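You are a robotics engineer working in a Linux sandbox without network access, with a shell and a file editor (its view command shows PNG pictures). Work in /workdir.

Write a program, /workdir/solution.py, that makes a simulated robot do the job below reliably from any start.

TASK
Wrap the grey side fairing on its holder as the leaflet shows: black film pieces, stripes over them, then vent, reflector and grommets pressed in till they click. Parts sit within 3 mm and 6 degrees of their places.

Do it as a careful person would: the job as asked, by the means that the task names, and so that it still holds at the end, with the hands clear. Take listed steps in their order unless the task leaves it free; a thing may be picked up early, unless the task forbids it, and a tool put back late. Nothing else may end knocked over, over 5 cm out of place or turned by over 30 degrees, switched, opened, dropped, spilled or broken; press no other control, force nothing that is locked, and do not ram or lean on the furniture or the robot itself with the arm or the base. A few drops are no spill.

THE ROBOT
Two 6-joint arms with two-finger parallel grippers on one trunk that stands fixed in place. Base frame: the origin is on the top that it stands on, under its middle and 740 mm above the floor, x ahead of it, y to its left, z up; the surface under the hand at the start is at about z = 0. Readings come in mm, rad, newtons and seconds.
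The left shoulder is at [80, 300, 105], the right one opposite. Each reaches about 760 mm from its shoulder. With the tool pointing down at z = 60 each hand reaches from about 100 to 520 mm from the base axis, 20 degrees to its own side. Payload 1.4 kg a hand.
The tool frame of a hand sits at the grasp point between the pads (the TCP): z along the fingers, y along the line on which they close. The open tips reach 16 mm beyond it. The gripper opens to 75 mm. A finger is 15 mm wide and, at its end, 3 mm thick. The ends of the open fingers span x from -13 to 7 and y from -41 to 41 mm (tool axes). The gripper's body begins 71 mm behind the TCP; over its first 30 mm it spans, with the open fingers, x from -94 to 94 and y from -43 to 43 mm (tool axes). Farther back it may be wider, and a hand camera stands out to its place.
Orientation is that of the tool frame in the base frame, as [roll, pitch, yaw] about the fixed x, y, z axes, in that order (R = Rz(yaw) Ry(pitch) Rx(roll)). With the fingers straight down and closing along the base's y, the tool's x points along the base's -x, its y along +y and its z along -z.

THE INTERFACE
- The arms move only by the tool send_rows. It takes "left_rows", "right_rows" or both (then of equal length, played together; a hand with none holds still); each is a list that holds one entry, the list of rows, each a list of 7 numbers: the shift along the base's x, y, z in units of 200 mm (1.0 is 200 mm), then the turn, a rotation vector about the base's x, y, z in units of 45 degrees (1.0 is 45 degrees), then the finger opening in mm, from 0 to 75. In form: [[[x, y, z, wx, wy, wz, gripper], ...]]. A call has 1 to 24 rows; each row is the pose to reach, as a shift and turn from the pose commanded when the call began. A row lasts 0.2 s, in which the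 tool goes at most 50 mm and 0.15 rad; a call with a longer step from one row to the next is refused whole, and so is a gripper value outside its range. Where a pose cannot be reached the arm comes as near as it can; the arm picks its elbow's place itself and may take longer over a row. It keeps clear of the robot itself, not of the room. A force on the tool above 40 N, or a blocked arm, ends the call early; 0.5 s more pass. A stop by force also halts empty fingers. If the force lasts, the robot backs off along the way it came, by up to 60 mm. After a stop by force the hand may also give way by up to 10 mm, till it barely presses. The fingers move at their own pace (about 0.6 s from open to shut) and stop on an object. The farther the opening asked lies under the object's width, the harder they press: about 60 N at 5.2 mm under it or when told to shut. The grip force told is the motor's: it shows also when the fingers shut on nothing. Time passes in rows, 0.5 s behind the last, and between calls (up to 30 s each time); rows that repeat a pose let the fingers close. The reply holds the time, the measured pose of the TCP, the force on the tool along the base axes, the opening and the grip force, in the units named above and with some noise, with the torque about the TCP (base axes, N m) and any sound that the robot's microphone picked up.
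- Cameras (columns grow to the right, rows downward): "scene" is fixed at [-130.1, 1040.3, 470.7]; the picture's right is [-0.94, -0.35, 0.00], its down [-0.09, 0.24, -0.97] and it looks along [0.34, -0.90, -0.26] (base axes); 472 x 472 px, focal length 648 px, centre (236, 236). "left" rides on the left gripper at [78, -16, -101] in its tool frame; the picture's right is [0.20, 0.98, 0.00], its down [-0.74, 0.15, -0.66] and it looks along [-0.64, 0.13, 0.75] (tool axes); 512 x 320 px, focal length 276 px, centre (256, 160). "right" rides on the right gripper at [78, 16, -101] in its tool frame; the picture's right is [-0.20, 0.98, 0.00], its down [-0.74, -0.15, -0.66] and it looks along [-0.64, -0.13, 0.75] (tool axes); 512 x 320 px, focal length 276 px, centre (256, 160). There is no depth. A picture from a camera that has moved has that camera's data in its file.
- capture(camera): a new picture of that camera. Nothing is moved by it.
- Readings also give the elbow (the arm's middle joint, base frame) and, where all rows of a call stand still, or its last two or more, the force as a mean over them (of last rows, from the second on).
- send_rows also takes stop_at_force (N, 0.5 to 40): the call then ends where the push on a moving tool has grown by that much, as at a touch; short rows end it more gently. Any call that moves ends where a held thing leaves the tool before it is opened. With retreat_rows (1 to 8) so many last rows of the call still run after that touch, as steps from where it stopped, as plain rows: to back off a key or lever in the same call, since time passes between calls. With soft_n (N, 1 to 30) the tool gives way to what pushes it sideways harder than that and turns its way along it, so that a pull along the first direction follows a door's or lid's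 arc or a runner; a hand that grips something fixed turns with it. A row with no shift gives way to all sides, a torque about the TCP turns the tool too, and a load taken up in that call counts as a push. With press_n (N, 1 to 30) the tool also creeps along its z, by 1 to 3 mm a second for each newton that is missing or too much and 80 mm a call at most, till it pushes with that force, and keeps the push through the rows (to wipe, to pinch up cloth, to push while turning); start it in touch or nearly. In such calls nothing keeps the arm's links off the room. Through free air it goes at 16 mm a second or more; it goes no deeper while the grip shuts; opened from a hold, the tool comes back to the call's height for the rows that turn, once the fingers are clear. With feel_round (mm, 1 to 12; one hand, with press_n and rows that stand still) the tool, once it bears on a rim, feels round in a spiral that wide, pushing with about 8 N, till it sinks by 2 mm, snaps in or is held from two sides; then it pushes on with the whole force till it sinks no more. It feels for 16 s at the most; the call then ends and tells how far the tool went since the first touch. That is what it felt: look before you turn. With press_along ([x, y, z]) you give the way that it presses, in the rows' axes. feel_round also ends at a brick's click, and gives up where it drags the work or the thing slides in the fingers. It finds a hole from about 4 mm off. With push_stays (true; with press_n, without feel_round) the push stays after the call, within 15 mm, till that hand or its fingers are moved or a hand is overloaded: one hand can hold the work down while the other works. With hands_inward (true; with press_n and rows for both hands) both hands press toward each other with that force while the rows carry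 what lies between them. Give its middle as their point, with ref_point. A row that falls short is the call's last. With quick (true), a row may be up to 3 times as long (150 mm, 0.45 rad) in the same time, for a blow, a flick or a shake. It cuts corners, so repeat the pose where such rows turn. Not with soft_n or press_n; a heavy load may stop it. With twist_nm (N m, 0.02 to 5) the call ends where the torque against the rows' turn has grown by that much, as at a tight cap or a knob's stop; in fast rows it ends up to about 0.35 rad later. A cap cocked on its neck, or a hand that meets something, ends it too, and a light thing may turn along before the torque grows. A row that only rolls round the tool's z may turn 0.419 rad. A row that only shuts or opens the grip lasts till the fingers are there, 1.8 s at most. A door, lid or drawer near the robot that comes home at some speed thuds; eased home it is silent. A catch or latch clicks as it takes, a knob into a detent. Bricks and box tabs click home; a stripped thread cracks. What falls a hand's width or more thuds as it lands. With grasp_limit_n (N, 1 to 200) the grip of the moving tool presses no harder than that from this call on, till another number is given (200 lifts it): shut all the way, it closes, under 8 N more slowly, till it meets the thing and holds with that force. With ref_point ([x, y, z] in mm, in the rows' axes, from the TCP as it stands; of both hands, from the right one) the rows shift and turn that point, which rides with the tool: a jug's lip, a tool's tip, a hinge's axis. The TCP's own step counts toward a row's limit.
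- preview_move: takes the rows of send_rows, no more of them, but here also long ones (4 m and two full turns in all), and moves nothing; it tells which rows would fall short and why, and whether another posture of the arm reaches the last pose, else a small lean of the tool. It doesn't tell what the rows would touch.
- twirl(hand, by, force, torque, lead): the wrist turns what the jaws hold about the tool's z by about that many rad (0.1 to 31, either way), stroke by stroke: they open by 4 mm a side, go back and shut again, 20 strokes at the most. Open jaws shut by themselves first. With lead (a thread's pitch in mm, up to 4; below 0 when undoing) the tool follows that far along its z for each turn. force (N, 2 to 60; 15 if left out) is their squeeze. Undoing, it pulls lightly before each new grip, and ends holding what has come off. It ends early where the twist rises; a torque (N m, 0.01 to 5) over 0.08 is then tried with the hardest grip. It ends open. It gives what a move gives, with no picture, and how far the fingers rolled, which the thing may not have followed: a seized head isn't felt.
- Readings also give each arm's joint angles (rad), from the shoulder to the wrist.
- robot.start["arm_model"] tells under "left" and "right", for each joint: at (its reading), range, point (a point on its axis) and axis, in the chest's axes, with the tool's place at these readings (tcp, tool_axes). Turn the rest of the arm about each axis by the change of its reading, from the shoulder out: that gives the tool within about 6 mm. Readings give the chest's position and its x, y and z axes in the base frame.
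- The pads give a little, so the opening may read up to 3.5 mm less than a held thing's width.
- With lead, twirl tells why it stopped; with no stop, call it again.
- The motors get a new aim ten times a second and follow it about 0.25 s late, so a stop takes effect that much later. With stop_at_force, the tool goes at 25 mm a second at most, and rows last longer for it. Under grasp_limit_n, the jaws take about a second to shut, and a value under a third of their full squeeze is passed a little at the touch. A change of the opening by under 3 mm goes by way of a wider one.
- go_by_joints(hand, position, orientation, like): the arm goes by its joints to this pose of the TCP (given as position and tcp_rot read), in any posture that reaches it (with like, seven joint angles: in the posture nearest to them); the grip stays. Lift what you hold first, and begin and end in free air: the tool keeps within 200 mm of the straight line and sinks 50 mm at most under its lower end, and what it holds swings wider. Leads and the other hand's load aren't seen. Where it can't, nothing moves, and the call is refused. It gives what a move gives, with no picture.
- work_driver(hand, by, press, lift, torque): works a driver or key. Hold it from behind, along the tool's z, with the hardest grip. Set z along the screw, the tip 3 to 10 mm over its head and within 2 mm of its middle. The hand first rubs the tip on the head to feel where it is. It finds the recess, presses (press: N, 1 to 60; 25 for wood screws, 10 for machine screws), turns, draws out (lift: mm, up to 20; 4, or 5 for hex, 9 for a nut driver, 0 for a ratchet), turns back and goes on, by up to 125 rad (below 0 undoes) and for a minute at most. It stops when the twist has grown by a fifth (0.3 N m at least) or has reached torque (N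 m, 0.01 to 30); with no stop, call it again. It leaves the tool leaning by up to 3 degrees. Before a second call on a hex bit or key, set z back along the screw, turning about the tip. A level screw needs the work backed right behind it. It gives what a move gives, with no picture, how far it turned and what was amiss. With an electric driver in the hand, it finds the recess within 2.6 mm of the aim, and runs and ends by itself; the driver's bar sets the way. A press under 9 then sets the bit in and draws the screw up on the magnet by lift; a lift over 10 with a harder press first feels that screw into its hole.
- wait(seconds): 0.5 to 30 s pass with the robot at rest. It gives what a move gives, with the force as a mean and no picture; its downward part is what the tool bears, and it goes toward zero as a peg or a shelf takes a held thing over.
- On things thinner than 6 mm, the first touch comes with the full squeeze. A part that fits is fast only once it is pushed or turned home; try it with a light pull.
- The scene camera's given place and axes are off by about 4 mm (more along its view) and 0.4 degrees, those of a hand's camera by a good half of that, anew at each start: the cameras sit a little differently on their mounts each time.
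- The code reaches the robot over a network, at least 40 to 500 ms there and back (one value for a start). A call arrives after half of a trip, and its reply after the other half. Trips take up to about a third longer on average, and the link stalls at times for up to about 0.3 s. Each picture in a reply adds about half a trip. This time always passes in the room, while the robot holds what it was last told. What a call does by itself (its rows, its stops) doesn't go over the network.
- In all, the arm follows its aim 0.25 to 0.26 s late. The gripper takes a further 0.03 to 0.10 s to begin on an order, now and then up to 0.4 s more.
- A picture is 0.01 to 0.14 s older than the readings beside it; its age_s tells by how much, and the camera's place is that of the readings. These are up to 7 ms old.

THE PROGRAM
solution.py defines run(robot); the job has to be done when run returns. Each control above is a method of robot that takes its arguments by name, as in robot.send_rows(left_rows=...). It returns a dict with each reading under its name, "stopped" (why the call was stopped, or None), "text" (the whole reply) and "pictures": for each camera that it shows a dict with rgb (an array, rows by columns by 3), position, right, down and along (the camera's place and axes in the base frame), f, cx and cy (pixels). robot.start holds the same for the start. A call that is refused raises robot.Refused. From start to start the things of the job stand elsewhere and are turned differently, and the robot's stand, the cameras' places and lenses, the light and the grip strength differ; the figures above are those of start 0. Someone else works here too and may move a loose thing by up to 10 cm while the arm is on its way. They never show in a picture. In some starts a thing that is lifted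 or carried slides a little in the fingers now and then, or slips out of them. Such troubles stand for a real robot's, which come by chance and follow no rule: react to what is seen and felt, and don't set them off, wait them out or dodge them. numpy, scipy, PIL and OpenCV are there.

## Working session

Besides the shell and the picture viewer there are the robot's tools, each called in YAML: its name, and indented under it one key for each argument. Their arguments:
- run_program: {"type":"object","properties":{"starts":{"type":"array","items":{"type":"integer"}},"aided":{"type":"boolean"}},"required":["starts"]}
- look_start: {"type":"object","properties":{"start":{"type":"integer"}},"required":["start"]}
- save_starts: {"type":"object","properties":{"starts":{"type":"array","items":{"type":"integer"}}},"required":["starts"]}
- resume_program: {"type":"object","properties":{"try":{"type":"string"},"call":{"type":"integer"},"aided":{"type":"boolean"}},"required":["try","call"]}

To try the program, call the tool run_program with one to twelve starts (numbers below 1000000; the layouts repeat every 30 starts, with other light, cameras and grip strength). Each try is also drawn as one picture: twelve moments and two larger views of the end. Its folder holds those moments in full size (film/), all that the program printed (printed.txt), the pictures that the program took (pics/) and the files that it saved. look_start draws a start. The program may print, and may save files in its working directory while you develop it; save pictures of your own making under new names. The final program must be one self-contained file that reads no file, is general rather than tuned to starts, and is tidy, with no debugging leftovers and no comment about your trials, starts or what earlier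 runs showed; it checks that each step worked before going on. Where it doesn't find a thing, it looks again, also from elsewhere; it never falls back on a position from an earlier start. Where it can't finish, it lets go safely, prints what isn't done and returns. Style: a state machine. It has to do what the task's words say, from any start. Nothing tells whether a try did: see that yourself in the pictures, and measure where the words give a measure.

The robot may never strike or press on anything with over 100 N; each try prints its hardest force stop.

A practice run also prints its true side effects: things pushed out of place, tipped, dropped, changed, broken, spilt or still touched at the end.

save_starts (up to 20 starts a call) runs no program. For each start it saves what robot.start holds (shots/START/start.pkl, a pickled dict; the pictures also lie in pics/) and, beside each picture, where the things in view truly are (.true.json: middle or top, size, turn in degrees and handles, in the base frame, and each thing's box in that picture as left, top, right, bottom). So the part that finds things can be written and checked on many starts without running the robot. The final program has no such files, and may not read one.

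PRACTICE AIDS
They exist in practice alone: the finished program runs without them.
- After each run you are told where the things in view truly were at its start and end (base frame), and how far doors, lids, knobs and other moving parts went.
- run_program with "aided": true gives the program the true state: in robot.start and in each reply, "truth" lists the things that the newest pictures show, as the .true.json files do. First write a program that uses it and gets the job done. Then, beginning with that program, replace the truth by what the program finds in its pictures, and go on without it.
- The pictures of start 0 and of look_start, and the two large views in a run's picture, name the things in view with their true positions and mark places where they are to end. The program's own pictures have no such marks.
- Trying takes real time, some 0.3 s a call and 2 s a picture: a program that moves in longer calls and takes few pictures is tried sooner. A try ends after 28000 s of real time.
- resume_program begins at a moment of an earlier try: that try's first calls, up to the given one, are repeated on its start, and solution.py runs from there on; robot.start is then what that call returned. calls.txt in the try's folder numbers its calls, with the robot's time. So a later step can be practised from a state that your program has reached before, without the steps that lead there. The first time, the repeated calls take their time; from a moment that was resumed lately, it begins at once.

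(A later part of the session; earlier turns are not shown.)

```bash
cd /workdir && cat src/i_part.py
```

```text
# ---------------------------------------------------------------------------- pressing parts in

# At the pick and at the hole, the hand first stops this far off and takes a picture.
STAND_OFF = 28
# The peg feels for its hole so many times, at these places round where it was seen.
PROBES = 45
OFFSETS = np.c_[(*grid(*[np.arange(-6, 6.1, 0.5)] * 2), np.zeros(625))]
# A part that is not round is turned to and fro as it bears on the rim.
WIGGLE = deg([1.5, 3, 0, -1.5, -3, 0])

# A way to take a part. grasp is the tool's pose in the part's frame, turned about the peg by heading and
# leaning from it by lean. The hand comes to the part rolled sideways; the part rights itself in the pads.
Pick = collections.namedtuple('Pick', 'cost arm grasp roll opening heading lean')


class Search:
    """Looks over the bench, patch by patch, and keeps the blobs that may be parts."""

    def __init__(self, cell):
        self.cell, self.blobs = cell, []
        x, y = grid(np.arange(130, 620, 20), np.arange(-700, 440, 20))
        self.spots = np.c_[x, y, np.full(len(x), 21)]
        self.unseen, self.bare = np.ones(len(x), bool), np.zeros(len(x), bool)

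    def arms_for(self, point):
        return sorted(self.cell.arms.values(), key=lambda arm: norm(shoulder(arm.hand) - point))

    def look(self, points, distance, toward, level=21):
        """A picture of the points, with everything blanked out that stands above that level; or None."""
        for arm in self.arms_for(points.mean(0)):
            self.cell.park(arm.other)
            view = arm.look_at(points, distance, toward)
            if view is not None:
                view.cover([apply(block @ film.on_liner, film.outline)
                            for hand, block in self.cell.blocks.items() for film in self.cell.films_on(hand)], 7)
                return self.cell.bench.blank_out(view, level)
        return None

    def forget(self, point, reach):
        """Takes the bench round the point as not seen."""
        self.unseen |= norm(self.spots - point) < reach
        self.blobs = [blob for blob in self.blobs if norm(blob[0] - point) > reach]

    def scan(self, around, slant):
        """Looks at the best patch that is still unseen."""
        bench = self.cell.bench
        possible = (bench.distance(self.spots, VAGUE) > 0) & (apply(inv(self.cell.fairing), self.spots)[:, 0] < 450)
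        self.unseen &= possible
        spots = self.spots[self.unseen]
        if not len(spots):
            return
        near = norm(spots[:, None] - spots) < 110
        best = np.argmax(np.sqrt(near.sum(1)) / (norm(spots - around) + 120))
        view = self.look(spots[near[best]], 290, vec((spots[best, 0] - 250) / 800, slant, -1))
        self.unseen &= norm(self.spots - spots[best]) > 35
        if view is None:
            return
        floor = self.spots - 15 * Z
        sight = floor - view.eye
        seen = (view.shows(floor, 12) & ~bench.hides(floor, view.eye, VAGUE)
                & (norm(sight) < 440) & (unit(sight)[:, 2] < -0.6))
        self.unseen &= ~seen
        _, warm, _ = view.colours(view.project(floor[seen]))
        self.bare[seen] = (warm > 0.3) & (warm < 0.62)
        for blob in spot_parts(view):
            if norm(self.spots[possible] - blob[0]).min() < 25:
                twins = [b for b in self.blobs if norm(b[0] - blob[0]) < 18 and b[1] is blob[1]]
                self.blobs = [b for b in self.blobs if norm(b[0] - blob[0]) >= 18 or b[1] is not blob[1]]
                self.blobs.append(min(twins + [blob], key=lambda b: b[2]))

    def examine(self, part, point):
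        """The pose of such a part near the point, from close-ups in two directions; or None."""
        box = point + corners(-np.ones(3), np.ones(3)) * (part.radius, part.radius, 0) * 0.8 + 8 * Z
        outward = unit((point - shoulder(self.arms_for(point)[0].hand)) * (1, 1, 0))
        views = [self.look(box, 160, 0.75 * apply(turn(Z, aside), outward) - Z) for aside in deg([-50, 50])]
        views = [view for view in views if view is not None]
        return recognise(views, part, point) if views else None

    def find(self, part, around):
        """The pose of a loose part of this kind. The search spreads out from a point."""
        for slant in (0, 0.35, -0.35):
            while True:
                fussy = self.unseen.any()
                likely = [k for k, (_, kind, doubt, *_) in enumerate(self.blobs)
                          if (kind is part and doubt < 0.55) or (not fussy and kind.round == part.round)]
                if likely:
                    point = self.blobs.pop(min(likely, key=lambda k: self.blobs[k][2]))[0]
                    pose = self.examine(part, point)
                    if pose is not None:
                        self.blobs = [b for b in self.blobs if norm(b[0] - place(pose)) > part.radius]
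                        return pose
                    if fussy:
                        self.unseen |= norm(self.spots - point) < 110
                        around = point
                elif fussy:
                    self.scan(around, slant)
                else:
                    break
            self.unseen[:] = True
        raise Trouble(f'no loose {part.name} is to be seen')

    def free_spots(self):
        """Places on the bench where a part can be put down."""
        floor = self.spots * (1, 1, 0)
        taken = ~self.bare | (self.cell.bench.distance(self.spots - 15 * Z, VAGUE + ('bench',)) < 10)
        return floor[(norm(floor[:, None] - floor[taken]) > 30).all(1)]


class PartWork:
    """The states that take one part from the bench to its hole. Each returns the next state."""

    def __init__(self, cell, part):
        self.cell, self.part, self.name = cell, part, part.name
        self.pose = self.pick = self.arm = self.grasp = self.goal = self.hole = self.last_seen = None

    def recovery(self, state):
        """The state to go on with after trouble in that state."""
        if self.holds():
            return self.set_down if self.hole is None else self.bring
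        return self.take_out if state in (self.press, self.check) else self.look_again

    def give_up(self, state):
        """Puts a part that is held back where it was taken."""
        if self.holds():
            self.goal = self.pose
            self.set_down()

    def begin(self):
        around = place(self.cell.fairing) if self.last_seen is None else self.last_seen
        self.pose = self.cell.search.find(self.part, around)
        self.pose[2, 3] -= min(apply(self.pose, self.part.points)[:, 2].min(), 0)
        self.last_seen = apply(self.pose, self.part.middle)
        return self.approach

    def look_again(self):
        if self.last_seen is not None:
            self.cell.search.forget(self.last_seen, 130)
        return self.begin

    def take_out(self):
        """A part that has not clicked is taken again where it stands."""
        self.pose = self.goal @ shift(2 * Z)
        return self.approach

    # Planning.

    def width(self, grasp):
        return np.ptp(self.part.points @ grasp[..., :3, 1, None], axis=-2)[..., 0] - (0 if self.part.round else 5)

    def cost_of(self, arm, tools, opening, way_off):
        """What speaks against these tool poses, and against the way to them; inf if they are not possible."""
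        downward = np.arccos(np.clip(-tools[:, 2, 2], -1, 1))
        costs = np.where(downward < deg(66), (downward / deg(30)) ** 2 + np.maximum(tools[:, 2, 0], 0), np.inf)
        for poses in (tools, way_off):
            fine = np.isfinite(costs)
            costs[fine] += arm.strain(poses[fine], opening, ('clutter',), brushing=6)
        return costs

    def hidden(self, arm, tools):
        """How much of the part the camera cannot see as the hand stands off from these tool poses."""
        points = apply(self.pose, corners(self.part.low * (1, 1, 0), self.part.high))
        eyes = place(tools @ shift(-STAND_OFF * Z) @ arm.mount)
        return self.cell.bench.hides(points, eyes[..., None, :], VAGUE + ('bench', 'board', 'holder')).mean(-1)

    def picks(self, arm, upright):
        """The best way to take the part with each different hold on it."""
        part = self.part
        heading, lean, along, roll, slack = grid(
            deg(range(0, 360, 10 if part.round else 180 if upright else 90)),
            deg(range(-50, 51, 10) if upright else range(-140, 141, 10)),
            [0, -16, 16] if upright and not part.round else [0], deg([0, -12, 12]), (15, 8))
        height = np.where(part.round | (abs(np.sin(heading)) < 0.5), part.grip_at, 1)
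        grasps = shift(np.c_[along, 0 * along, height]) @ turn(Z, heading) @ turn(Y, lean + np.pi) @ shift(2.8 * Z)
        tools = self.pose @ grasps @ turn(X, roll)
        openings = np.minimum(self.width(grasps) + slack, WIDE).round()
        costs = (8 * (self.pose @ grasps)[:, 2, 1] ** 2 + abs(along) / 5 + 4 * (roll != 0) + 2 * (slack < 15)
                 + 5 * self.hidden(arm, tools))
        for opening in np.unique(openings):
            same = openings == opening
            costs[same] += self.cost_of(arm, tools[same], opening, tools[same] @ shift(-STAND_OFF * Z))
        order = np.argsort(costs)
        best = order[np.unique(np.c_[lean, along, heading * (not part.round)][order], axis=0, return_index=True)[1]]
        return [Pick(costs[k], arm, grasps[k], roll[k], openings[k], heading[k], lean[k])
                for k in best if np.isfinite(costs[k])]

    def ways_in(self, pick):
        """The best way to bring the part, held so, to each of its free holes."""
        spins = turn(Z, deg(np.arange(0, 360 if self.part.round else 1, 15)))
        for hole, at in self.part.places.items():
            if hole not in self.cell.done:
                goals = self.cell.fairing @ shift(at) @ spins
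                tools = goals @ shift(2 * Z) @ pick.grasp
                inward = unit((place(self.cell.fairing) - place(tools)) * (1, 1, 0))
                costs = (self.cost_of(pick.arm, tools, self.width(pick.grasp) + 8, shift((STAND_OFF + 5) * Z) @ tools)
                         + 0.4 * (tools[:, :3, 0] * inward).sum(1))
                yield pick.cost + costs.min(), pick, goals[costs.argmin()], hole

    def way_down(self, pick, spots):
        """The best way to put the part, held so, down on one of the spots as upright as can be."""
        tilt = pick.lean - np.clip(pick.lean, -deg(50), deg(50))
        attitudes = turn(Z, deg(np.arange(0, 360, 30))) @ turn(Y, -tilt) @ turn(Z, -pick.heading)
        height = 1 - apply(attitudes[0], self.part.points)[:, 2].min()
        goals = (shift(spots + height * Z)[:, None] @ attitudes).reshape(-1, 4, 4)
        costs = self.cost_of(pick.arm, goals @ pick.grasp, pick.opening, shift(STAND_OFF * Z) @ goals @ pick.grasp)
        costs += norm(place(goals) - place(self.pose)) / 300
        return pick.cost + costs.min() + 20 * abs(tilt), pick, goals[costs.argmin()], None

    def plan(self):
        """Chooses arm, grasp and hole. A part that lies, or that must change hands, is put down first."""
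        upright = self.pose[2, 2] > np.cos(deg(12))
        picks = [pick for arm in self.cell.arms.values() for pick in self.picks(arm, upright)]
        ways = [way for pick in picks if upright for way in self.ways_in(pick)]
        if min((way[0] for way in ways), default=np.inf) > min((pick.cost for pick in picks), default=0) + 14:
            spots = self.cell.search.free_spots()
            wanted = vec(220, 0, 0) if upright else place(self.pose)
            spots = spots[np.argsort(norm(spots - wanted))[:24:2]]
            ways = [self.way_down(pick, spots) for pick in picks if len(spots)]
        ways = [way for way in ways if np.isfinite(way[0])]
        if not ways:
            raise Trouble(f'neither arm can take the {self.name} where it lies')
        _, self.pick, self.goal, self.hole = min(ways, key=lambda way: way[0])
        self.arm, self.grasp = self.pick.arm, self.pick.grasp

    # Taking the part.

    @property
    def taking(self):
        """The tool's pose as it takes the part."""
        return self.pose @ self.pick.grasp @ turn(X, self.pick.roll)

    def approach(self):
        """Brings the open fingers over the part, and makes sure where it is."""
        self.plan()
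        arm, off = self.arm, shift(-STAND_OFF * Z)
        self.cell.park(arm.other)
        above = shift(np.outer((18, 9, 0), Z)) @ self.taking @ off
        arm.travel(above[np.argmax(joint_room(arm.solve(above)) > 0.015)], self.pick.opening)
        for _ in range(3):
            arm.glide(self.taking @ off, pace=12, rest=3)
            if self.hidden(arm, self.taking) > 0.3:
                break
            fit = fit_part(arm.snap(), self.part, self.pose, (4, 4, 4, 0.02, 0.02, 0.01 if self.part.round else 0.06))
            if fit is None:
                raise Trouble(f'the {self.name} is no longer where it was')
            self.pose = fit.pose
            if norm(place(self.taking @ off) - place(arm.tool)) < 5:
                break
        return self.take

    def in_hand(self, view):
        """Sees how the part sits in the fingers."""
        guess = view.tool @ inv(self.grasp)
        fit = fit_part(view, self.part, guess, (2, 2, 1.5, 0.04, 0.04, 0.01 if self.part.round else 0.05), (8, 5, 3, 2))
        if fit:
            self.grasp = inv(fit.pose) @ view.tool

    def holds(self):
        return self.arm is not None and self.arm.grip == SHUT and self.arm.opening > 8

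    def take(self):
        arm, tool = self.arm, self.taking
        arm.glide(tool @ shift(-16 * Z), tool, pace=6, rest=2)
        arm.settle(tool, 1.2)
        self.grasp = self.pick.grasp @ shift(place(inv(tool) @ arm.tool) * (1, 0, 1))
        arm.set_grip(SHUT, grasp_limit_n=30)
        arm.glide(shift(10 * Z) @ tool, shift(5 * Z) @ tool @ shift(-STAND_OFF * Z), pace=8, rest=3)
        if not self.holds():
            raise Trouble(f'the {self.name} was not taken')
        return self.set_down if self.hole is None else self.bring

    def carry(self, goal):
        """Brings the part to a pose over the goal."""
        arm = self.arm
        with arm.carrying(apply(inv(self.grasp), corners(self.part.low, self.part.high))):
            arm.travel(shift((STAND_OFF + 5) * Z) @ goal @ self.grasp, pace=25, rest=3)
        if not self.holds():
            raise Trouble(f'the {self.name} has slipped out of the fingers')

    def let_go(self, opening):
        arm = self.arm
        arm.push(0 * Z)
        arm.set_grip(opening, grasp_limit_n=200)
        arm.glide(arm.tool @ shift(-14 * Z), shift(14 * Z) @ arm.tool @ shift(-14 * Z), pace=8)

    def set_down(self):
        self.carry(self.goal)
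        self.in_hand(self.arm.snap())
        self.last_seen = apply(self.goal, self.part.middle)
        self.arm.glide(shift(-3 * Z) @ self.goal @ self.grasp, pace=5, rest=2, in_air=False)
        self.let_go(self.pick.opening)
        self.cell.search.blobs.insert(0, (self.last_seen, self.part, -1))
        return self.begin

    # Putting it in.

    def bring(self):
        """Brings the part over its hole, and sees where both are."""
        arm, cell, part = self.arm, self.cell, self.part
        self.carry(self.goal)
        self.last_seen = place(self.goal)
        view = arm.snap()
        self.in_hand(view)
        view.cover([apply(view.tool @ inv(self.grasp), part.points)], 3)
        fit = Fit([view], lambda v, pose: fairing_edges(v, pose, cell.done), cell.fairing,
                  (2, 2, 1.5, 0.003, 0.003, 0.006), (7, 5, 3, 2))
        if fit.found >= 20 and fit.share > 0.5:
            self.goal = fit.pose @ inv(cell.fairing) @ self.goal
        return self.insert

    def probe(self, offset, height):
        """Lowers the peg from that height, that far beside the supposed hole; tells where it stops, from its seat."""
        arm = self.arm
        rising = shift((height - self.stop()[2]) * Z) @ arm.tool
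        heights = np.r_[height, height, np.arange(height, -1, -3), -1]
        twists = np.r_[0 * heights, 0 if self.part.round else WIGGLE, 0]
        poses = self.goal @ shift(offset + np.r_[heights, -np.ones(len(twists) - len(heights))][:, None] * Z)
        arm.play(arm.solve(np.array([rising, rising, *(poses @ turn(Z, twists) @ self.grasp)])), in_air=False)
        return self.stop()

    def stop(self):
        return place(inv(self.goal) @ self.arm.tool @ inv(self.grasp))

    def insert(self):
        """Feels for the hole with the peg, each time where it is now most likely to be."""
        arm, part = self.arm, self.part
        over = self.goal @ shift((part.depth + 4) * Z) @ self.grasp
        arm.glide(over, pace=6, rest=2)
        arm.settle(over, 1, 2)
        arm.heard = ''
        stops, wanted, drift, top = np.zeros((0, 3)), np.zeros(3), np.zeros(3), 0
        for _ in range(PROBES):
            stops = np.vstack([stops, self.probe(wanted - drift, max(top, part.depth) + 3)])
            top = stops[:, 2].max()
            sunk = stops[:, 2] < max(top - part.sinks, 1)
            if not self.holds():
                raise Trouble(f'the {self.name} has slipped out of the fingers')
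            if sunk[-1] or self.clicked():
                self.goal = self.goal @ shift(stops[-1] * (1, 1, 0))
                self.let_go(self.width(self.grasp) + 8)
                return self.check if self.clicked() else self.press
            drift += 0.4 * (stops[-1] - wanted) * (1, 1, 0)
            near = np.exp(-0.5 * norm(OFFSETS[:, None] - stops * (1, 1, 0)) ** 2)
            likely = np.where(sunk, 0.02 + near, 1 - 0.85 * near).prod(1) / (1 + (norm(OFFSETS) / 3.5) ** 2) ** 4
            wanted = OFFSETS[likely.argmax()]
        arm.glide(over, pace=6)
        raise Trouble(f'the {self.name} does not find its hole')

    def clicked(self):
        return self.arm.heard.rfind('snap') > self.arm.heard.rfind('pop')

    def press(self):
        """Presses on the part with the shut fingertips, harder and harder, until it clicks."""
        arm, part = self.arm, self.part
        spots = part.high * Z + np.outer([0] if part.round else [0, -16, 16], X)
        tools = arm.fingertips_on(apply(self.goal, spots), Z)
        if tools is None:
            raise Trouble(f'the {self.name} cannot be pressed')
        arm.travel(shift(22 * Z) @ tools[0], SHUT)
        for most, tool in itertools.product((0.6, 1), tools):
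            arm.glide(shift(7 * Z) @ tool, pace=6, rest=2)
            arm.settle(shift(7 * Z) @ tool, 1, 2)
            arm.glide(shift(-2 * Z) @ tool, pace=3, rest=1, in_air=False)
            for force in np.linspace(0.4, 1, 4) * most * part.bears:
                if not self.clicked():
                    arm.push(-force * Z)
            arm.push(0 * Z)
            arm.glide(shift(9 * Z) @ tool, pace=6)
            if self.clicked():
                break
        arm.glide(shift(16 * Z) @ arm.tool, pace=10)
        if not self.clicked():
            raise Trouble(f'the {self.name} does not click')
        return self.check

    def check(self):
        """Makes sure that the part which has clicked is to be seen in its seat."""
        part, cell = self.part, self.cell
        cell.bench.solids[self.hole] = Solid.box(part.low, part.high).at(self.goal)
        box = apply(self.goal, corners(part.low * (1, 1, 0), part.high))
        outward = unit((place(self.goal) - place(cell.fairing)) * (1, 1, 0))
        view = self.arm.look_at(box[1::2] + 3 * Z, 170, 0.3 * X - 0.4 * outward - Z)
        cell.done[self.hole] = inv(cell.fairing) @ self.goal
        return None
```

```bash
cd /workdir && cat src/e_robot.py
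```

```text
# --------------------------------------------------------------------------------- the robot

SHUT, AJAR, WIDE = 0, 8, 75
# Solids that only stand for things that may be there.
VAGUE = ('unknown', 'clutter')
DEAD_BAND = deg(0.2)
STIFFNESS = vec(80, 80, 80, 10, 10, 10)
# How far an arm's errors may go: joint zeros, joint sag per N m, and shift and tilt of base and camera.
ERROR_SPREAD = np.r_[deg([1.5, 2, 3, 3, 3, 4]), deg([0.001, 0.3, 0.4, 1, 1.5, 1]),
                     6, 6, 4, deg([0.6, 0.8, 0.001]), 0.01, 0.01, 0.01, deg([0.25] * 3)]


class Trouble(Exception):
    """A step did not work."""


def camera_pose(picture):
    return frame(vec(*picture['position']), vec(*picture['right']), vec(*picture['along']))


def hovering(tool, normal):
    """From where the fingertips come down on a surface, and where they go afterwards."""
    return shift(9 * normal) @ tool @ shift(-15 * Z)


def first_that(costs, works, limit=600):
    """Index of the cheapest candidate for which works(indices) is true, or None."""
    order = np.argsort(costs)[:limit]
    order = order[np.isfinite(costs[order])]
    for begin in range(0, len(order), 24):
        batch = order[begin:begin + 24]
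        good = works(batch)
        if good.any():
            return batch[good.argmax()]
    return None


def shortest_way(stops, free):
    """Some of the stops, from the first to the second, such that free(a, b) holds for each leg; or None."""
    costs = norm(stops[:, None] - stops) ** 2
    checked = functools.lru_cache(None)(lambda a, b: free(stops[a], stops[b]))
    for _ in range(150):
        following = dijkstra(costs, indices=1, return_predecessors=True)[1]
        if following[0] < 0:
            break
        chain = [0]
        while chain[-1] != 1:
            chain.append(following[chain[-1]])
        blocked = [(a, b) for a, b in zip(chain, chain[1:]) if not checked(a, b)]
        for a, b in blocked:
            costs[a, b] = costs[b, a] = np.inf
        if not blocked:
            way = [0]
            while way[-1] != 1:
                way.append(next(b for b in chain[::-1] if checked(way[-1], b)))
            return stops[way]
    return None


def gap(centres, radii, others, other_radii):
    """The least distance between two sets of balls, with some allowance."""
    squares = ((centres ** 2).sum(-1)[..., None] + (others ** 2).sum(-1)[..., None, :]
               - 2 * centres @ np.swapaxes(others, -1, -2))
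    return (np.sqrt(np.maximum(squares, 0)) - radii[:, None] - other_radii).min((-1, -2)) - 5


class Arm:
    """One arm. Joint angles q are always the motors' readings; tool poses are the true ones."""

    def __init__(self, robot, hand, bench):
        self.robot, self.hand, self.bench = robot, hand, bench
        self.errors = np.zeros(len(ERROR_SPREAD))
        self.other = None
        self.load, self.claim, self.heard = np.zeros((0, 4)), [], ''
        self.take_in(robot.start)
        self.aim, self.grip = self.tcp, self.opening
        picture = robot.start['pictures'][hand]
        self.told_mount = self.mount = TIP_TO_TCP @ inv(self.tcp) @ camera_pose(picture)
        self.focal, self.wood = picture['f'], WOOD * np.median(picture['rgb'])
        self.random = np.random.default_rng(0)

    def take_in(self, reply):
        self.reply = reply
        self.tcp = shift(reply[self.hand + '_position'])
        self.tcp[:3, :3] = Rotation.from_euler('xyz', reply[self.hand + '_tcp_rot']).as_matrix()
        self.q = joints_for(self.hand, self.tcp @ inv(TIP_TO_TCP))
        self.opening = reply[self.hand + '_opening']
        self.force = vec(*reply[self.hand + '_ft_force'])

    # Where the arm truly is.

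    def _bend(self, q, errors):
        return errors[..., :6] + errors[..., 6:12] * gravity_torques(self.hand, q)

    def _base(self, errors):
        foot = shift(shoulder(self.hand) * (1, 1, 0))
        return foot @ nudge(errors[..., 12:18]) @ inv(foot)

    def links(self, q, errors=None):
        errors = self.errors if errors is None else errors
        base = self._base(errors)
        return [base @ link for link in link_poses(self.hand, q + self._bend(q, errors))]

    def camera(self, q, errors=None):
        errors = self.errors if errors is None else errors
        return self.links(q, errors)[-1] @ nudge(errors[..., 18:]) @ self.mount

    @property
    def tool(self):
        return self.links(self.q)[-1]

    def solve(self, tool):
        q = bent = joints_for(self.hand, inv(self._base(self.errors)) @ tool)
        for _ in range(3):
            q = bent - self._bend(q, self.errors)
        return q

    # What is in the way.

    def balls(self, q, opening, shape=gripper_balls):
        """Centres and radii of balls that cover the arm, the gripper and what it holds."""
        links = self.links(q)
        hand = np.vstack([shape(self.hand, opening), self.load])
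        centres = [apply(links[int(link)], centre)[..., None, :]
                   for link, centre in zip(ARM_BALLS[:, 0], ARM_BALLS[:, 1:4])]
        return np.concatenate(centres + [apply(links[-1], hand[:, :3])], -2), np.r_[ARM_BALLS[:, 4], hand[:, 3]]

    def room(self, q, opening=None, touching=(), alone=False):
        """How far the arm stays from everything but the named things, for each row of q."""
        opening = self.grip if opening is None else opening
        centres, radii = self.balls(q, opening)
        room = (self.bench.distance(centres, touching) - radii)[:, 1:].min(-1)
        centres, radii = self.balls(q, opening, gripper_bulk)
        hand = centres[:, WRIST_BALL:], radii[WRIST_BALL:]
        room = np.minimum(room, gap(*hand, centres[:, :3], radii[:3]))
        room = np.minimum(room, gap(*hand, shoulder(self.hand) - np.outer((25, 60), Z), vec(69, 69)))
        if not alone:
            others, sizes = self.other.balls(np.vstack([self.other.q, *self.other.claim]), self.other.opening,
                                             gripper_bulk)
            room = np.minimum(room, gap(centres, radii, others.reshape(-1, 3), np.tile(sizes, len(others))))
        return np.where(joint_room(q) > 0.012, room, -np.inf)

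    def choose(self, tools, costs, margin, opening=None, touching=()):
        """The cheapest of these tool poses that is in reach and free, or None."""
        q = self.solve(tools)
        slack = joint_room(q)
        costs = np.where(slack > 0.04, costs + np.maximum(0.2 - slack, 0) * 5, np.inf)
        best = first_that(costs, lambda i: self.room(q[i], opening, touching) > margin)
        return None if best is None else tools[best]

    def strain(self, tools, opening, touching=(), brushing=1.5):
        """What speaks against each tool pose when the other arm is away; inf if it is not possible."""
        q = self.solve(tools)
        slack, room = joint_room(q), np.full(len(q), -np.inf)
        fine = slack > 0.02
        if fine.any():
            room[fine] = self.room(q[fine], opening, touching, alone=True)
        tight = 12 * np.maximum(0.15 - slack, 0) + np.maximum(4 - room, 0) / 3 + 4 * np.maximum(1 - room, 0)
        return np.where(room > -brushing, tight, np.inf)

    def route(self, goal, opening):
        """Joint angles along a free way to the goal."""
        def leg(a, b):
            return a + spaced(a, b, 0.06)[:, None] * (b - a)

        def free(a, b):
            q = leg(a, b)
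            from_ends = np.minimum(norm(q - self.q), norm(q - goal))
            return (self.room(q, opening) > np.minimum(least + 3.3 * margin * from_ends, margin)).all()

        ends = self.room(np.array([self.q, goal]), opening)
        least = min(ends[np.isfinite(ends)], default=0) - 1
        for margin in (12, 9, 5):
            if free(self.q, goal):
                return leg(self.q, goal)
            stops = self.q + self.random.uniform(-0.3, 1.3, (900, 1)).clip(0, 1) * (goal - self.q)
            stops += self.random.normal(0, 1, stops.shape) * self.random.uniform(0.04, 0.55, (len(stops), 1))
            way = shortest_way(np.vstack([self.q, goal, stops[self.room(stops, opening) > margin + 2]]), free)
            if way is not None:
                return np.vstack([leg(a, b) for a, b in zip(way, way[1:])])
        raise Trouble(f'the {self.hand} arm finds no free way')

    # Moving.

    def send(self, tcps, grip, gradually=False, **options):
        """Plays TCP poses as the motors count them; tells whether all of them were played."""
        rows = []
        for a, b in zip([self.aim, *tcps], tcps):
            length = max(norm(place(b) - place(a)) / 48, norm(rotvec(b @ inv(a))) / 0.145)
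            rows.extend(between(a, b, spaced([0], [length], 1)))
        grips = np.linspace(self.grip if gradually else grip, grip, len(rows) + 1)[1:].clip(SHUT, WIDE)
        for begin in range(0, len(rows), 24):
            part = np.array(rows[begin:begin + 24])
            steps = np.c_[(place(part) - place(self.aim)) / 200, rotvec(part @ inv(self.aim)) / deg(45),
                          grips[begin:begin + 24]]
            reply = self.robot.send_rows(**{self.hand + '_rows': [steps.tolist()]}, **options)
            self.take_in(reply)
            self.other.take_in(reply)
            self.aim, self.grip = part[-1], steps[-1, 6]
            self.heard += str(reply.get('heard', ''))
            if reply['stopped'] or 'out of reach' in reply['text']:
                self.aim = self.tcp
                return False
        return True

    def play(self, path, grip=None, in_air=True, **options):
        """Goes through these joint angles, a row for each, leading each joint by its dead band."""
        if joint_room(path).min() < -0.1:
            raise Trouble(f'a pose is out of reach of the {self.hand} arm')
        lead, previous = self._lead()
        rows = []
        for q in np.clip(path, JOINT_LOW, JOINT_HIGH):
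            lead, previous = np.clip(lead + 3 * (q - previous), -DEAD_BAND, DEAD_BAND), q
            rows.append(q + lead)
        tcps = link_poses(self.hand, np.array(rows))[-1] @ TIP_TO_TCP
        done = self.send(tcps, self.grip if grip is None else grip, **options)
        if done and in_air:
            reached = link_poses(self.hand, self.q + lead)[-1] @ TIP_TO_TCP
            self.aim = between(self.aim, reached, 0.5 if norm(place(reached) - place(self.aim)) < 6 else 1.0)
        return done

    def _lead(self):
        """How far the command leads the joints now, and where it means them to be."""
        command = joints_for(self.hand, self.aim @ inv(TIP_TO_TCP))
        lead = np.clip(command - self.q, -DEAD_BAND, DEAD_BAND)
        return lead, command - lead

    def follow(self, path, pace=40, rest=0, **options):
        """Goes through these joint angles at pace mm a row, and rests for some rows."""
        path = np.vstack([self._lead()[1], path])
        tcps = link_poses(self.hand, path)[-1] @ TIP_TO_TCP
        steps = np.maximum(norm(np.diff(place(tcps), axis=0)) / pace,
                           norm(rotvec(tcps[1:] @ inv(tcps[:-1]))) / min(0.12, pace / 200))
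        clock = np.r_[0, np.cumsum(steps + 1e-6)]
        ticks = np.r_[spaced([0], clock[-1:], 1), np.ones(rest)] * clock[-1]
        return self.play(np.stack([np.interp(ticks, clock, angles) for angles in path.T], 1), **options)

    def glide(self, *tools, **options):
        """Goes in straight lines through the tool poses."""
        return self.follow(self.solve(line_through([self.tool, *tools])), **options)

    def travel(self, tool, grip=None, **options):
        """Goes to the tool pose by a free way."""
        widest = max(self.opening, self.grip if grip is None else grip)
        if not self.follow(self.route(self.solve(tool), widest), grip=grip, **options):
            raise Trouble(f'the {self.hand} arm was stopped on its way')

    def settle(self, tool, within, tries=4):
        """Corrects the tool's place until it is that near to the pose."""
        for _ in range(tries):
            if norm(place(self.tool) - place(tool)) < within:
                break
            self.glide(tool, pace=5, rest=2)

    def set_grip(self, grip, **options):
        """Opens or shuts the fingers; a stop halts them, so they are then told again."""
        for _ in range(3):
            if self.send([self.aim] * 2, grip, **options):
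                break

    @contextlib.contextmanager
    def carrying(self, points, radius=0):
        """Counts balls round these points of the tool's frame as a part of the arm."""
        self.load = np.c_[points, np.full(len(points), radius)]
        try:
            yield
        finally:
            self.load = np.zeros((0, 4))

    # Looking.

    def view_of(self, picture):
        rgb = picture['rgb'].astype(np.float32)
        wood = wood_colour(rgb)
        self.wood = self.wood if wood is None else wood
        q = joints_for(self.hand, camera_pose(picture) @ inv(self.told_mount))
        view = View(rgb, self.wood, self.focal, self.camera(q))
        view.q, view.tool, view.opening = q, self.links(q)[-1], self.opening
        view.cover([apply(view.tool, p) for p in finger_pieces(self.opening) + [corners(*GRIPPER_BODY)]], 5)
        other = self.other
        view.cover([apply(other.tool, p) for p in finger_pieces(other.opening)], 5)
        centres, radii = other.balls(other.q, other.opening)
        ball = unit(corners(-np.ones(3), np.ones(3)))
        ball = 1.1 * np.vstack([ball, np.eye(3), -np.eye(3)])
        view.cover([c + r * ball for c, r in zip(centres, radii) if r > 10], 2)
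        return view

    def snap(self):
        return self.view_of(self.robot.capture(camera=self.hand)['pictures'][self.hand])

    def hides(self, points, eyes):
        """Which points this arm hides from each of the eyes."""
        centres, radii = self.balls(self.q, self.opening)
        sight = (eyes[:, None] - points)[:, :, None]
        off = centres - points[:, None]
        along = np.clip((off * sight).sum(-1) / (sight ** 2).sum(-1), 0, 1)
        return (norm(off - along[..., None] * sight) < radii + 4).any(-1)

    def viewpoint(self, points, distance, toward, grip, wrist=(0, 0), stiffness=0.3):
        """A free tool pose from which the camera, looking about toward, sees the points best."""
        target = points.mean(0)
        away, around = (a[7:] for a in grid(deg([0, 10, 20, 32, 45]), deg(np.arange(0, 360, 45))))
        axes = frame(np.zeros(3), vec(0.3, 0.9, 0.1), toward) @ turn(Z, around) @ turn(X, away)
        eyes = target - distance * axes[:, :3, 2]
        hidden = self.bench.hides(points, eyes[:, None], VAGUE) | self.other.hides(points, eyes)
        which, roll, scale, row = grid(np.flatnonzero(hidden.mean(1) < 0.5), deg(np.arange(0, 360, 15)),
                                       (1, 0.87, 0.75, 1.2), (65, 110))
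        ray = frame(np.zeros(3), X, np.c_[0 * row, row - HEIGHT / 2, 0 * row + self.focal])
        eyes = target + scale[:, None] * (eyes[which] - target)
        cameras = shift(eyes) @ axes[which] @ turn(Z, roll) @ inv(ray)
        blank = View(np.zeros((1, 1, 3)), WOOD, self.focal, self.mount)
        blank.cover(finger_pieces(grip) + [corners(*GRIPPER_BODY)], 10)
        tools = cameras @ inv(self.mount)
        missed = (hidden[which] | ~blank.shows(apply(inv(tools), points), 20)).mean(1)
        q = joints_for(self.hand, tools)
        costs = (8 * missed + away[which] / deg(20) + 6 * abs(scale - 1)
                 + stiffness * (2 * abs(q[:, 4] - wrist[0]) + abs(q[:, 5] - wrist[1])))
        return self.choose(tools, np.where(missed < 0.5, costs, np.inf), 12, grip)

    def look_at(self, points, distance, toward, grip=WIDE, **options):
        """Goes to such a viewpoint and takes a picture; None if there is none."""
        tool = self.viewpoint(points, distance, toward, grip, **options)
        if tool is None:
            return None
        self.travel(tool, grip, rest=2)
        return self.snap()

    # Pressing.

    def fingertips_on(self, points, normal):
        """Free tool poses that set the shut fingertips on these points of a surface, or None."""
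        lean, around, roll = grid(deg([0, 15, 30, 45, 58, 68]), *[deg(np.arange(0, 360, 15))] * 2)
        attitude = frame(np.zeros(3), X, -normal) @ turn(Z, around) @ turn(Y, -lean) @ turn(Z, roll)
        tip, shaft = (apply(attitude, corners((x0, -y, z), (x1, y, z))) for z, x0, x1, _, y in FINGER[:2])
        bearing = np.exp(-tip @ normal / 0.5)
        attitude = shift(-np.einsum('nk,nkc->nc', bearing, tip) / bearing.sum(1)[:, None]) @ attitude
        outer = points[np.unique(np.r_[points[:, :2].argmin(0), points[:, :2].argmax(0)])]
        touching = shift(outer + 3 * normal)[:, None] @ attitude
        q = self.solve(np.concatenate([touching, hovering(touching, normal)]))
        slack = joint_room(q).min(0)
        costs = lean / deg(15) + 5 * np.maximum(0.3 - slack, 0) + 0.15 * norm(q[0] - self.q)
        tip_first = (shaft @ normal).min(1) > (tip @ normal).min(1) + 5

        def works(chosen):
            room = self.room(q[:, chosen].reshape(-1, 6), SHUT, ('fairing', 'clutter'))
            return room.reshape(len(q), -1).min(0) > 5

        best = first_that(np.where((slack > 0.11) & tip_first, costs, np.inf), works, len(costs))
        return None if best is None else shift(points) @ attitude[best]

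    def push(self, force, rows=3):
        """Pushes with this force on what the tool touches; with no force, just stops pushing."""
        return self.play(np.tile(self.q + self.give(self.q, force), (rows, 1)), in_air=False)

    def give(self, q, force):
        """How far the command must lie beyond the joint angles for the fingertips to exert the force."""
        links = self.links(q)
        levers = [np.cross(link[..., :3, :3] @ axis, place(links[-1]) - place(link))
                  for link, axis in zip(links, JOINT_AXES)]
        return np.stack(levers, -1).swapaxes(-1, -2) @ force / 1000 / STIFFNESS

    def pecks(self, tools, normal, force):
        """For each tool pose on a surface, the joint angles of rows that press there and lift off again."""
        above, touching = (self.solve(shift(height * normal) @ tools) for height in (7, 1.5))
        pressing = [touching + self.give(touching, -share * force * normal) for share in (0.3, 1, 1)]
        return np.stack([above, touching, *pressing, touching, above], 1)

    def lag(self):
        """How far the fingertips are held back from where the command would bring them."""
        return place(self.links(self._lead()[1])[-1]) - place(self.tool)


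class Bench:
    """What stands on the bench, as far as it is known."""

    def __init__(self):
        self.solids = {'bench': Solid([(0, 0, 1, 0)]), 'pole': Solid.box((-200, -60, 0), (55, 60, 900)),
                       'unknown': Solid([(0, 0, 1, 125)]), 'clutter': Solid([(0, 0, 1, 24)]),
                       'back': Solid([(-0.92, 0, 0.39, -480)])}

    def distance(self, points, but=()):
        return np.min([solid.distance(points) for name, solid in self.solids.items() if name not in but], 0)

    def hides(self, points, eye, but=()):
        return np.any([solid.hides(points, eye) for name, solid in self.solids.items() if name not in but], 0)

    def blank_out(self, view, level):
        """Covers in the view what stands above the level, and the arms' feet."""
        pixels = np.dstack(np.meshgrid(np.arange(2, WIDTH, 4), np.arange(2, HEIGHT, 4)))
        hidden = self.hides(view.on_level(pixels, level), view.eye, VAGUE)
        view.covered |= cv2.dilate(np.kron(hidden, np.ones((4, 4))).astype(np.uint8), np.ones((5, 5)))
        view.cover([shoulder(hand) + corners((-45, -105, -105), (45, 105, -100)) for hand in SIDE], 3)
        return view

    def set_fairing(self, pose):
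        """Enters the fairing and the fixtures round its holder."""
        for name, solid in (('fairing', FAIRING), ('holder', Solid.box((-148, -94, 0), (148, 94, 20))),
                            ('board', Solid.box((-156, 129, 0), (134, 185, 16))),
                            ('back', Solid([(0, -0.87, 0.5, -213)])),
                            ('rack', Solid.box((458, -75, 0), (600, 210, 20))),
                            ('panels', Solid([*Solid.box((472, -5, 0), (531, 155, 125)).planes, (0, -0.57, 0.82, 43)])),
                            ('sign', Solid.box((560, -62, 0), (580, 196, 80))),
                            ('rolls', Solid.box((250, 300, 0), (700, 500, 450)))):
            self.solids[name] = solid.at(pose)

    def set_block(self, hand, pose):
        self.solids[hand + ' block'] = Solid.box((-84, -105, 0), (84, 105, 71)).at(pose)


class Calibration:
    """Finds the errors of both arms, and where the fairing is, from all fits to the fairing."""

    def __init__(self, arms):
        self.arms, self.sightings, self.fairing = arms, {arm: [] for arm in arms}, None

    def add(self, arm, view, fit):
        noise = np.diag(np.r_[[0.6] * 3, [deg(0.2)] * 3] ** 2)
        trust = np.linalg.cholesky(np.linalg.inv(np.linalg.inv(fit.info + 1e-4 * np.eye(6)) + noise)).T
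        self.sightings[arm].append((view.q, inv(fit.pose) @ view.camera, trust))
        if self.fairing is None:
            self.fairing = frame(place(fit.pose) * (1, 1, 0), fit.pose[:3, 0], Z)
        for _ in range(3):
            self.improve()

    def improve(self):
        size = len(ERROR_SPREAD)
        spread = np.r_[ERROR_SPREAD, ERROR_SPREAD, 100, 100, 0.5]
        state = np.r_[self.arms[0].errors, self.arms[1].errors, 0, 0, 0] / spread
        normal, pull = np.eye(len(state)), -state
        for k, arm in enumerate(self.arms):
            if not self.sightings[arm]:
                continue
            q, seen, trust = map(np.array, zip(*self.sightings[arm]))
            own = np.r_[k * size + np.arange(size), -3, -2, -1]
            trials = (state[own] + 1e-4 * np.eye(size + 4, size + 3, -1))[:, None] * spread[own]
            fairing = self.fairing @ self._slide(trials[..., size:])
            misses = step_of(seen @ inv(arm.camera(q, trials[..., :size])) @ fairing)
            misses = np.einsum('nij,tnj->tni', trust, misses)
            misses = (misses / np.sqrt(1 + norm(misses[0]) / 8)[:, None]).reshape(len(trials), -1)
            slopes = (misses[1:] - misses[0]) / 1e-4
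            normal[np.ix_(own, own)] += slopes @ slopes.T
            pull[own] -= slopes @ misses[0]
        state = (state + np.linalg.solve(normal, pull)) * spread
        self.arms[0].errors, self.arms[1].errors = state[:size], state[size:-3]
        self.fairing = self.fairing @ self._slide(state[-3:])

    @staticmethod
    def _slide(step):
        return shift(step * (1, 1, 0)) @ turn(Z, step[..., 2])
```

```bash
cd /workdir && sed -n '/^class Part/,$p' src/d_things.py && sed -n '/def spot_parts/,$p' src/f_find.py; cat t_probe.py; cat lg.sh; cat mx.py
```

```text
class Part:
    """A kind of press-in part. Its frame lies under its head, with the peg along -z.

    The pads hold it at the height grip_at. Its peg is in the hole once it has sunk by sinks. The
    fairing bears so many newtons on it without tipping.
    """

    def __init__(self, name, pieces, places, grip_at, sinks, bears, lens=False, bore=0):
        self.name, self.pieces, self.places = name, pieces, places
        self.grip_at, self.sinks, self.bears, self.lens, self.bore = grip_at, sinks, bears, lens, bore
        points = np.vstack(pieces)
        self.low, self.high = points.min(0), points.max(0)
        self.middle, self.radius = (self.low + self.high) / 2, norm(self.high - self.low) / 2
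        self.points, self.depth = points, -self.low[2]
        self.round = self.high[0] < 1.2 * self.high[1]
        if self.round:
            tilts = [(heading, tilt, 0) for tilt in range(0, 181, 18)
                     for heading in 360 * spaced([0], [360 * np.sin(deg(tilt))], 18)]
        else:
            tilts = itertools.product(range(0, 360, 10), [0], range(0, 360, 30))
        self.attitudes = np.array([turn(Z, a) @ turn(Y, b) @ turn(X, c) for a, b, c in deg(list(tilts))])

    def edges(self, view, pose):
        edges = Edges.outline(self.pieces, [DARK] * len(self.pieces), view, pose)
        sight = unit(apply(inv(pose), view.eye))[2]
        if self.lens and sight > 0:
            return Edges.join([edges[edges.points[:, 2] < 6.3], Edges.outline(self.pieces[-1:], [ORANGE], view, pose)])
        if self.bore and abs(sight) > 0.5:
            return Edges.join([edges, Edges.circle((self.high if sight > 0 else self.low) * Z, self.bore, DARK, 10)])
        return edges


LOUVRES = [slab((x - 3, w, 2.1), (x + 3, w, 2.1), (x + 1.4, w, 11.9), (x + 2.1, w, 11.9))
           for x, w in np.linspace((-24.2, 5.6), (23.8, 9.2), 7)]
VENT = Part('vent', [*LOUVRES, slab((-32.4, 9.6, 0), (-32.4, 9.6, 2.1), (32.4, 13.9, 0), (32.4, 13.9, 2.1)),
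                     slab((-28, 5.3, 0), (-28, 5.3, -7), (28, 9.3, 0), (28, 9.3, -7))],
            {'vent': SLOT.mean(0)}, grip_at=9, sinks=4.5, bears=20)
REFLECTOR = Part('reflector', [lathe((11.9, 0), (11.9, 6.3)), lathe((3, 0), (3, -9)),
                               lathe((11.1, 6.4), (11.1, 9), (9, 11))],
                 {'reflector': REFLECTOR_HOLE}, grip_at=3.8, sinks=3.5, bears=20, lens=True)
GROMMET = Part('grommet', [lathe((9.3, 0), (9.3, 8.4), (8, 9.6)), lathe((5.5, 0), (5.5, -6.2), (4.3, -7.4))],
               {f'grommet {k + 1}': hole for k, hole in enumerate(LUG_HOLES)}, grip_at=5, sinks=3.5, bears=11, bore=2.5)
PARTS = [VENT, REFLECTOR, GROMMET]


def spot_parts(view):
    """Blobs that may be loose parts: for each its place, its kind and how unlike that kind it is."""
    spots = []
    black, orange = part_colours(view)
    blocked = cv2.dilate(view.covered, np.ones((3, 3)), borderValue=1)
    for mask, kinds in ((black, ((VENT, 70, 30), (GROMMET, 22, 19))), (orange, ((REFLECTOR, 23, 20),))):
        mask = cv2.morphologyEx(((mask > 0.5) & (view.covered == 0)).astype(np.uint8), cv2.MORPH_OPEN, np.ones((3, 3)))
        for outline in cv2.findContours(mask, cv2.RETR_EXTERNAL, cv2.CHAIN_APPROX_NONE)[0]:
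            centre, size, _ = cv2.minAreaRect(outline)
            point = view.on_level(vec(*centre) + 0.5, 11)
            size = (np.sort(size)[::-1] + 1) * view.depth(point) / view.focal
            doubt, kind = min(((abs(np.log(size / usual)).sum(), kind) for kind, *usual in kinds), key=lambda k: k[0])
            doubt += 0.25 * blocked[outline[:, 0, 1], outline[:, 0, 0]].any()
            if doubt < 1.1 and view.depth(point) < 520:
                spots.append((point, kind, doubt))
    return spots


def match_part(view, part, near, attitudes, reach):
    """For each attitude of the part: how well it matches within reach of a point, and on which ray."""
    scale = 1.2 * view.focal / view.depth(near)
    half, wander = int(part.radius / 1.2) + 4, int(reach / 1.2)
    cells = np.arange(-half - wander, half + wander + 1)
    centre = view.project(near)
    black, orange = part_colours(view)
    evidence = (2 * np.dstack([black, orange, np.maximum(black, orange * part.lens)]) - 1) * (view.covered == 0)[..., None]
    evidence[[0, -1]] = evidence[:, [0, -1]] = 0
    patch = sample(evidence.astype(np.float32), centre + scale * np.dstack(np.meshgrid(cells, cells)))
    scores, rays = [], []
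    for attitude in attitudes:
        pose, drawing = shift(near) @ attitude @ shift(-part.middle), np.zeros((6 * half + 3,) * 2 + (3,), np.float32)
        paints = [(piece, (1, 0, 0)) for piece in part.pieces]
        if part.lens:
            paints = (paints[:-1] + [(part.pieces[-1], (0, 1, 0))])[::1 if apply(inv(pose), view.eye)[2] > 0 else -1]
        for piece, paint in paints:
            fill(drawing, 3 * ((view.project(apply(pose, piece)) - centre) / scale + half + 0.5), paint)
        kernel = cv2.resize(drawing, None, fx=1 / 3, fy=1 / 3, interpolation=cv2.INTER_AREA)
        inside = kernel.sum(-1)
        kernel[..., 2] = inside - cv2.dilate(inside, np.ones((3, 3)), iterations=3)
        _, score, _, spot = cv2.minMaxLoc(cv2.matchTemplate(patch, kernel / abs(kernel).sum(), cv2.TM_CCORR))
        scores.append(score)
        rays.append(view.ray(centre + scale * (vec(*spot) - wander)))
    return np.array(scores), np.array(rays)


def fit_jointly(views, part, pose, tilt):
    """Fits the part in views whose cameras may each be a little off."""
    views = [copy.copy(view) for view in views]
    for _ in range(2):
        for view in views:
            alone = Fit([view], part.edges, pose, (4, 4, 4, 1e-4, 1e-4, 1e-4), (8, 5, 3))
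            view.camera = shift(place(pose) - place(alone.pose)) @ view.camera
        fit = Fit(views, part.edges, pose, (2, 2, 2, tilt, tilt, 0.1), (4, 3, 2))
        pose = fit.pose
    return fit


def recognise(views, part, near):
    """The pose of such a part near a point, from views in different directions, or None."""
    def match(attitudes, reach):
        scores, rays = map(np.array, zip(*(match_part(view, part, near, attitudes, reach) for view in views)))
        across = np.eye(3) - rays[..., None] * rays[..., None, :]
        pull = sum(a @ view.eye for a, view in zip(across, views)) + 0.01 * near
        return scores.mean(0), np.linalg.solve(across.sum(0) + 0.01 * np.eye(3), pull[..., None])[..., 0]

    scores, middles = match(part.attitudes[::3], 24)
    near = middles[scores.argmax()]
    scores, middles = match(part.attitudes, 8)
    upright = part.attitudes[:, 2, 2] > 0.99
    best = (0.55, None)
    for k in [*np.argsort(-scores * upright)[:1 + 2 * (not part.round)], *np.argsort(-scores * ~upright)[:5]]:
        if scores[k] > 0.45:
            pose = shift(middles[k]) @ part.attitudes[k] @ shift(-part.middle)
            fit = fit_jointly(views, part, pose, 0.02 if upright[k] else 0.15)
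            best = max(best, (fit.share + 0.06 * upright[k], fit.pose), key=lambda b: b[0])
    return best[1]


def fit_part(view, part, guess, spread, reaches=(12, 9, 6, 4, 3, 2)):
    """The part's pose in the view, or None."""
    fit = Fit([view], part.edges, guess, spread, reaches)
    return fit if fit.found >= 14 and fit.share > 0.55 else None


import re,sys
for run in sys.argv[1:]:
    print('==',run); line=''; k=0
    def out():
        if line: print(line[:LIM])
    LIM=330
    for l in open(f'runs/{run}/log.txt'):
        n=[float(x) for x in re.findall(r'-?\d+\.?\d*',l.split('] ',1)[-1])]
        if '] plan ' in l and 'cost' in l: out(); line=''; print(' ',' '.join(l.split()[:1]+l.split()[2:14]))
        elif '] in_hand' in l: ih=' tips %.0f %.0f %.0f op %.0f '%(n[0],n[1],n[2],n[-1])
        elif 'STATE insert' in l: out(); line='   '+l.split()[0]+ih; k=0
        elif '] probe' in l:
            k+=1; last='%.1f,%.1f|%.0f%s '%(n[2],n[3],n[4],'S' if 'snap' in l else '')
            if k<=10: line+=last
        elif '] push' in l: line+='P%d/%.0f%s '%(-n[0],n[6],'S' if 'snap' in l else '')
        elif 'STATE press' in l: line+=f'#{k} {last if k>10 else ""}TOP '
        elif 'heard: ' in l: line+=l.split('heard: ')[1].strip()[:10]+' '
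        elif 'Trouble:' in l or 'Error' in l: out(); line=''; print('  ',l.strip()[:90])
    out()
#!/bin/bash
# lg.sh RUN from-call [pattern to drop]
awk -v a=${2:-0} '/^\[[0-9]+\]/{n=substr($1,2)+0} n>=a' runs/$1/log.txt | grep -v -E "${3:- fit }|^  File|^    |STATE (next|begin)|^$|cpu" | cut -c1-${W:-170}
"""mx.py [-c cols] [-s scale] [-z x,y,w,h] run:call ... -> v/m.png"""
import sys,argparse,numpy as np
from sh import rec
from shots import sheet,gam
a=argparse.ArgumentParser(); a.add_argument('sel',nargs='*'); a.add_argument('-c',type=int,default=3); a.add_argument('-s',type=float,default=1); a.add_argument('-g',type=float,default=0.6); a.add_argument('-z',default=None); a=a.parse_args()
ims,names=[],[]; C={}
for s in a.sel:
    run,calls=s.split(':'); R=C.setdefault(run,None) or rec(run); C[run]=R
    for c in calls.split(','):
        for i in (range(int(c.split('-')[0]),int(c.split('-')[1])+1) if '-' in c else [int(c)]):
            if i in R and R[i][0]=='capture':
                im=gam(next(iter(R[i][2]['pictures'].values()))['rgb'],a.g)[::-1,::-1]
                if a.z: x,y,w,h=map(int,a.z.split(',')); im=im[y:y+h,x:x+w]
                ims.append(np.ascontiguousarray(im)); names.append(f'{run.split("start")[-1]}:{i}')
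sheet(ims,names,a.c,a.s)
```

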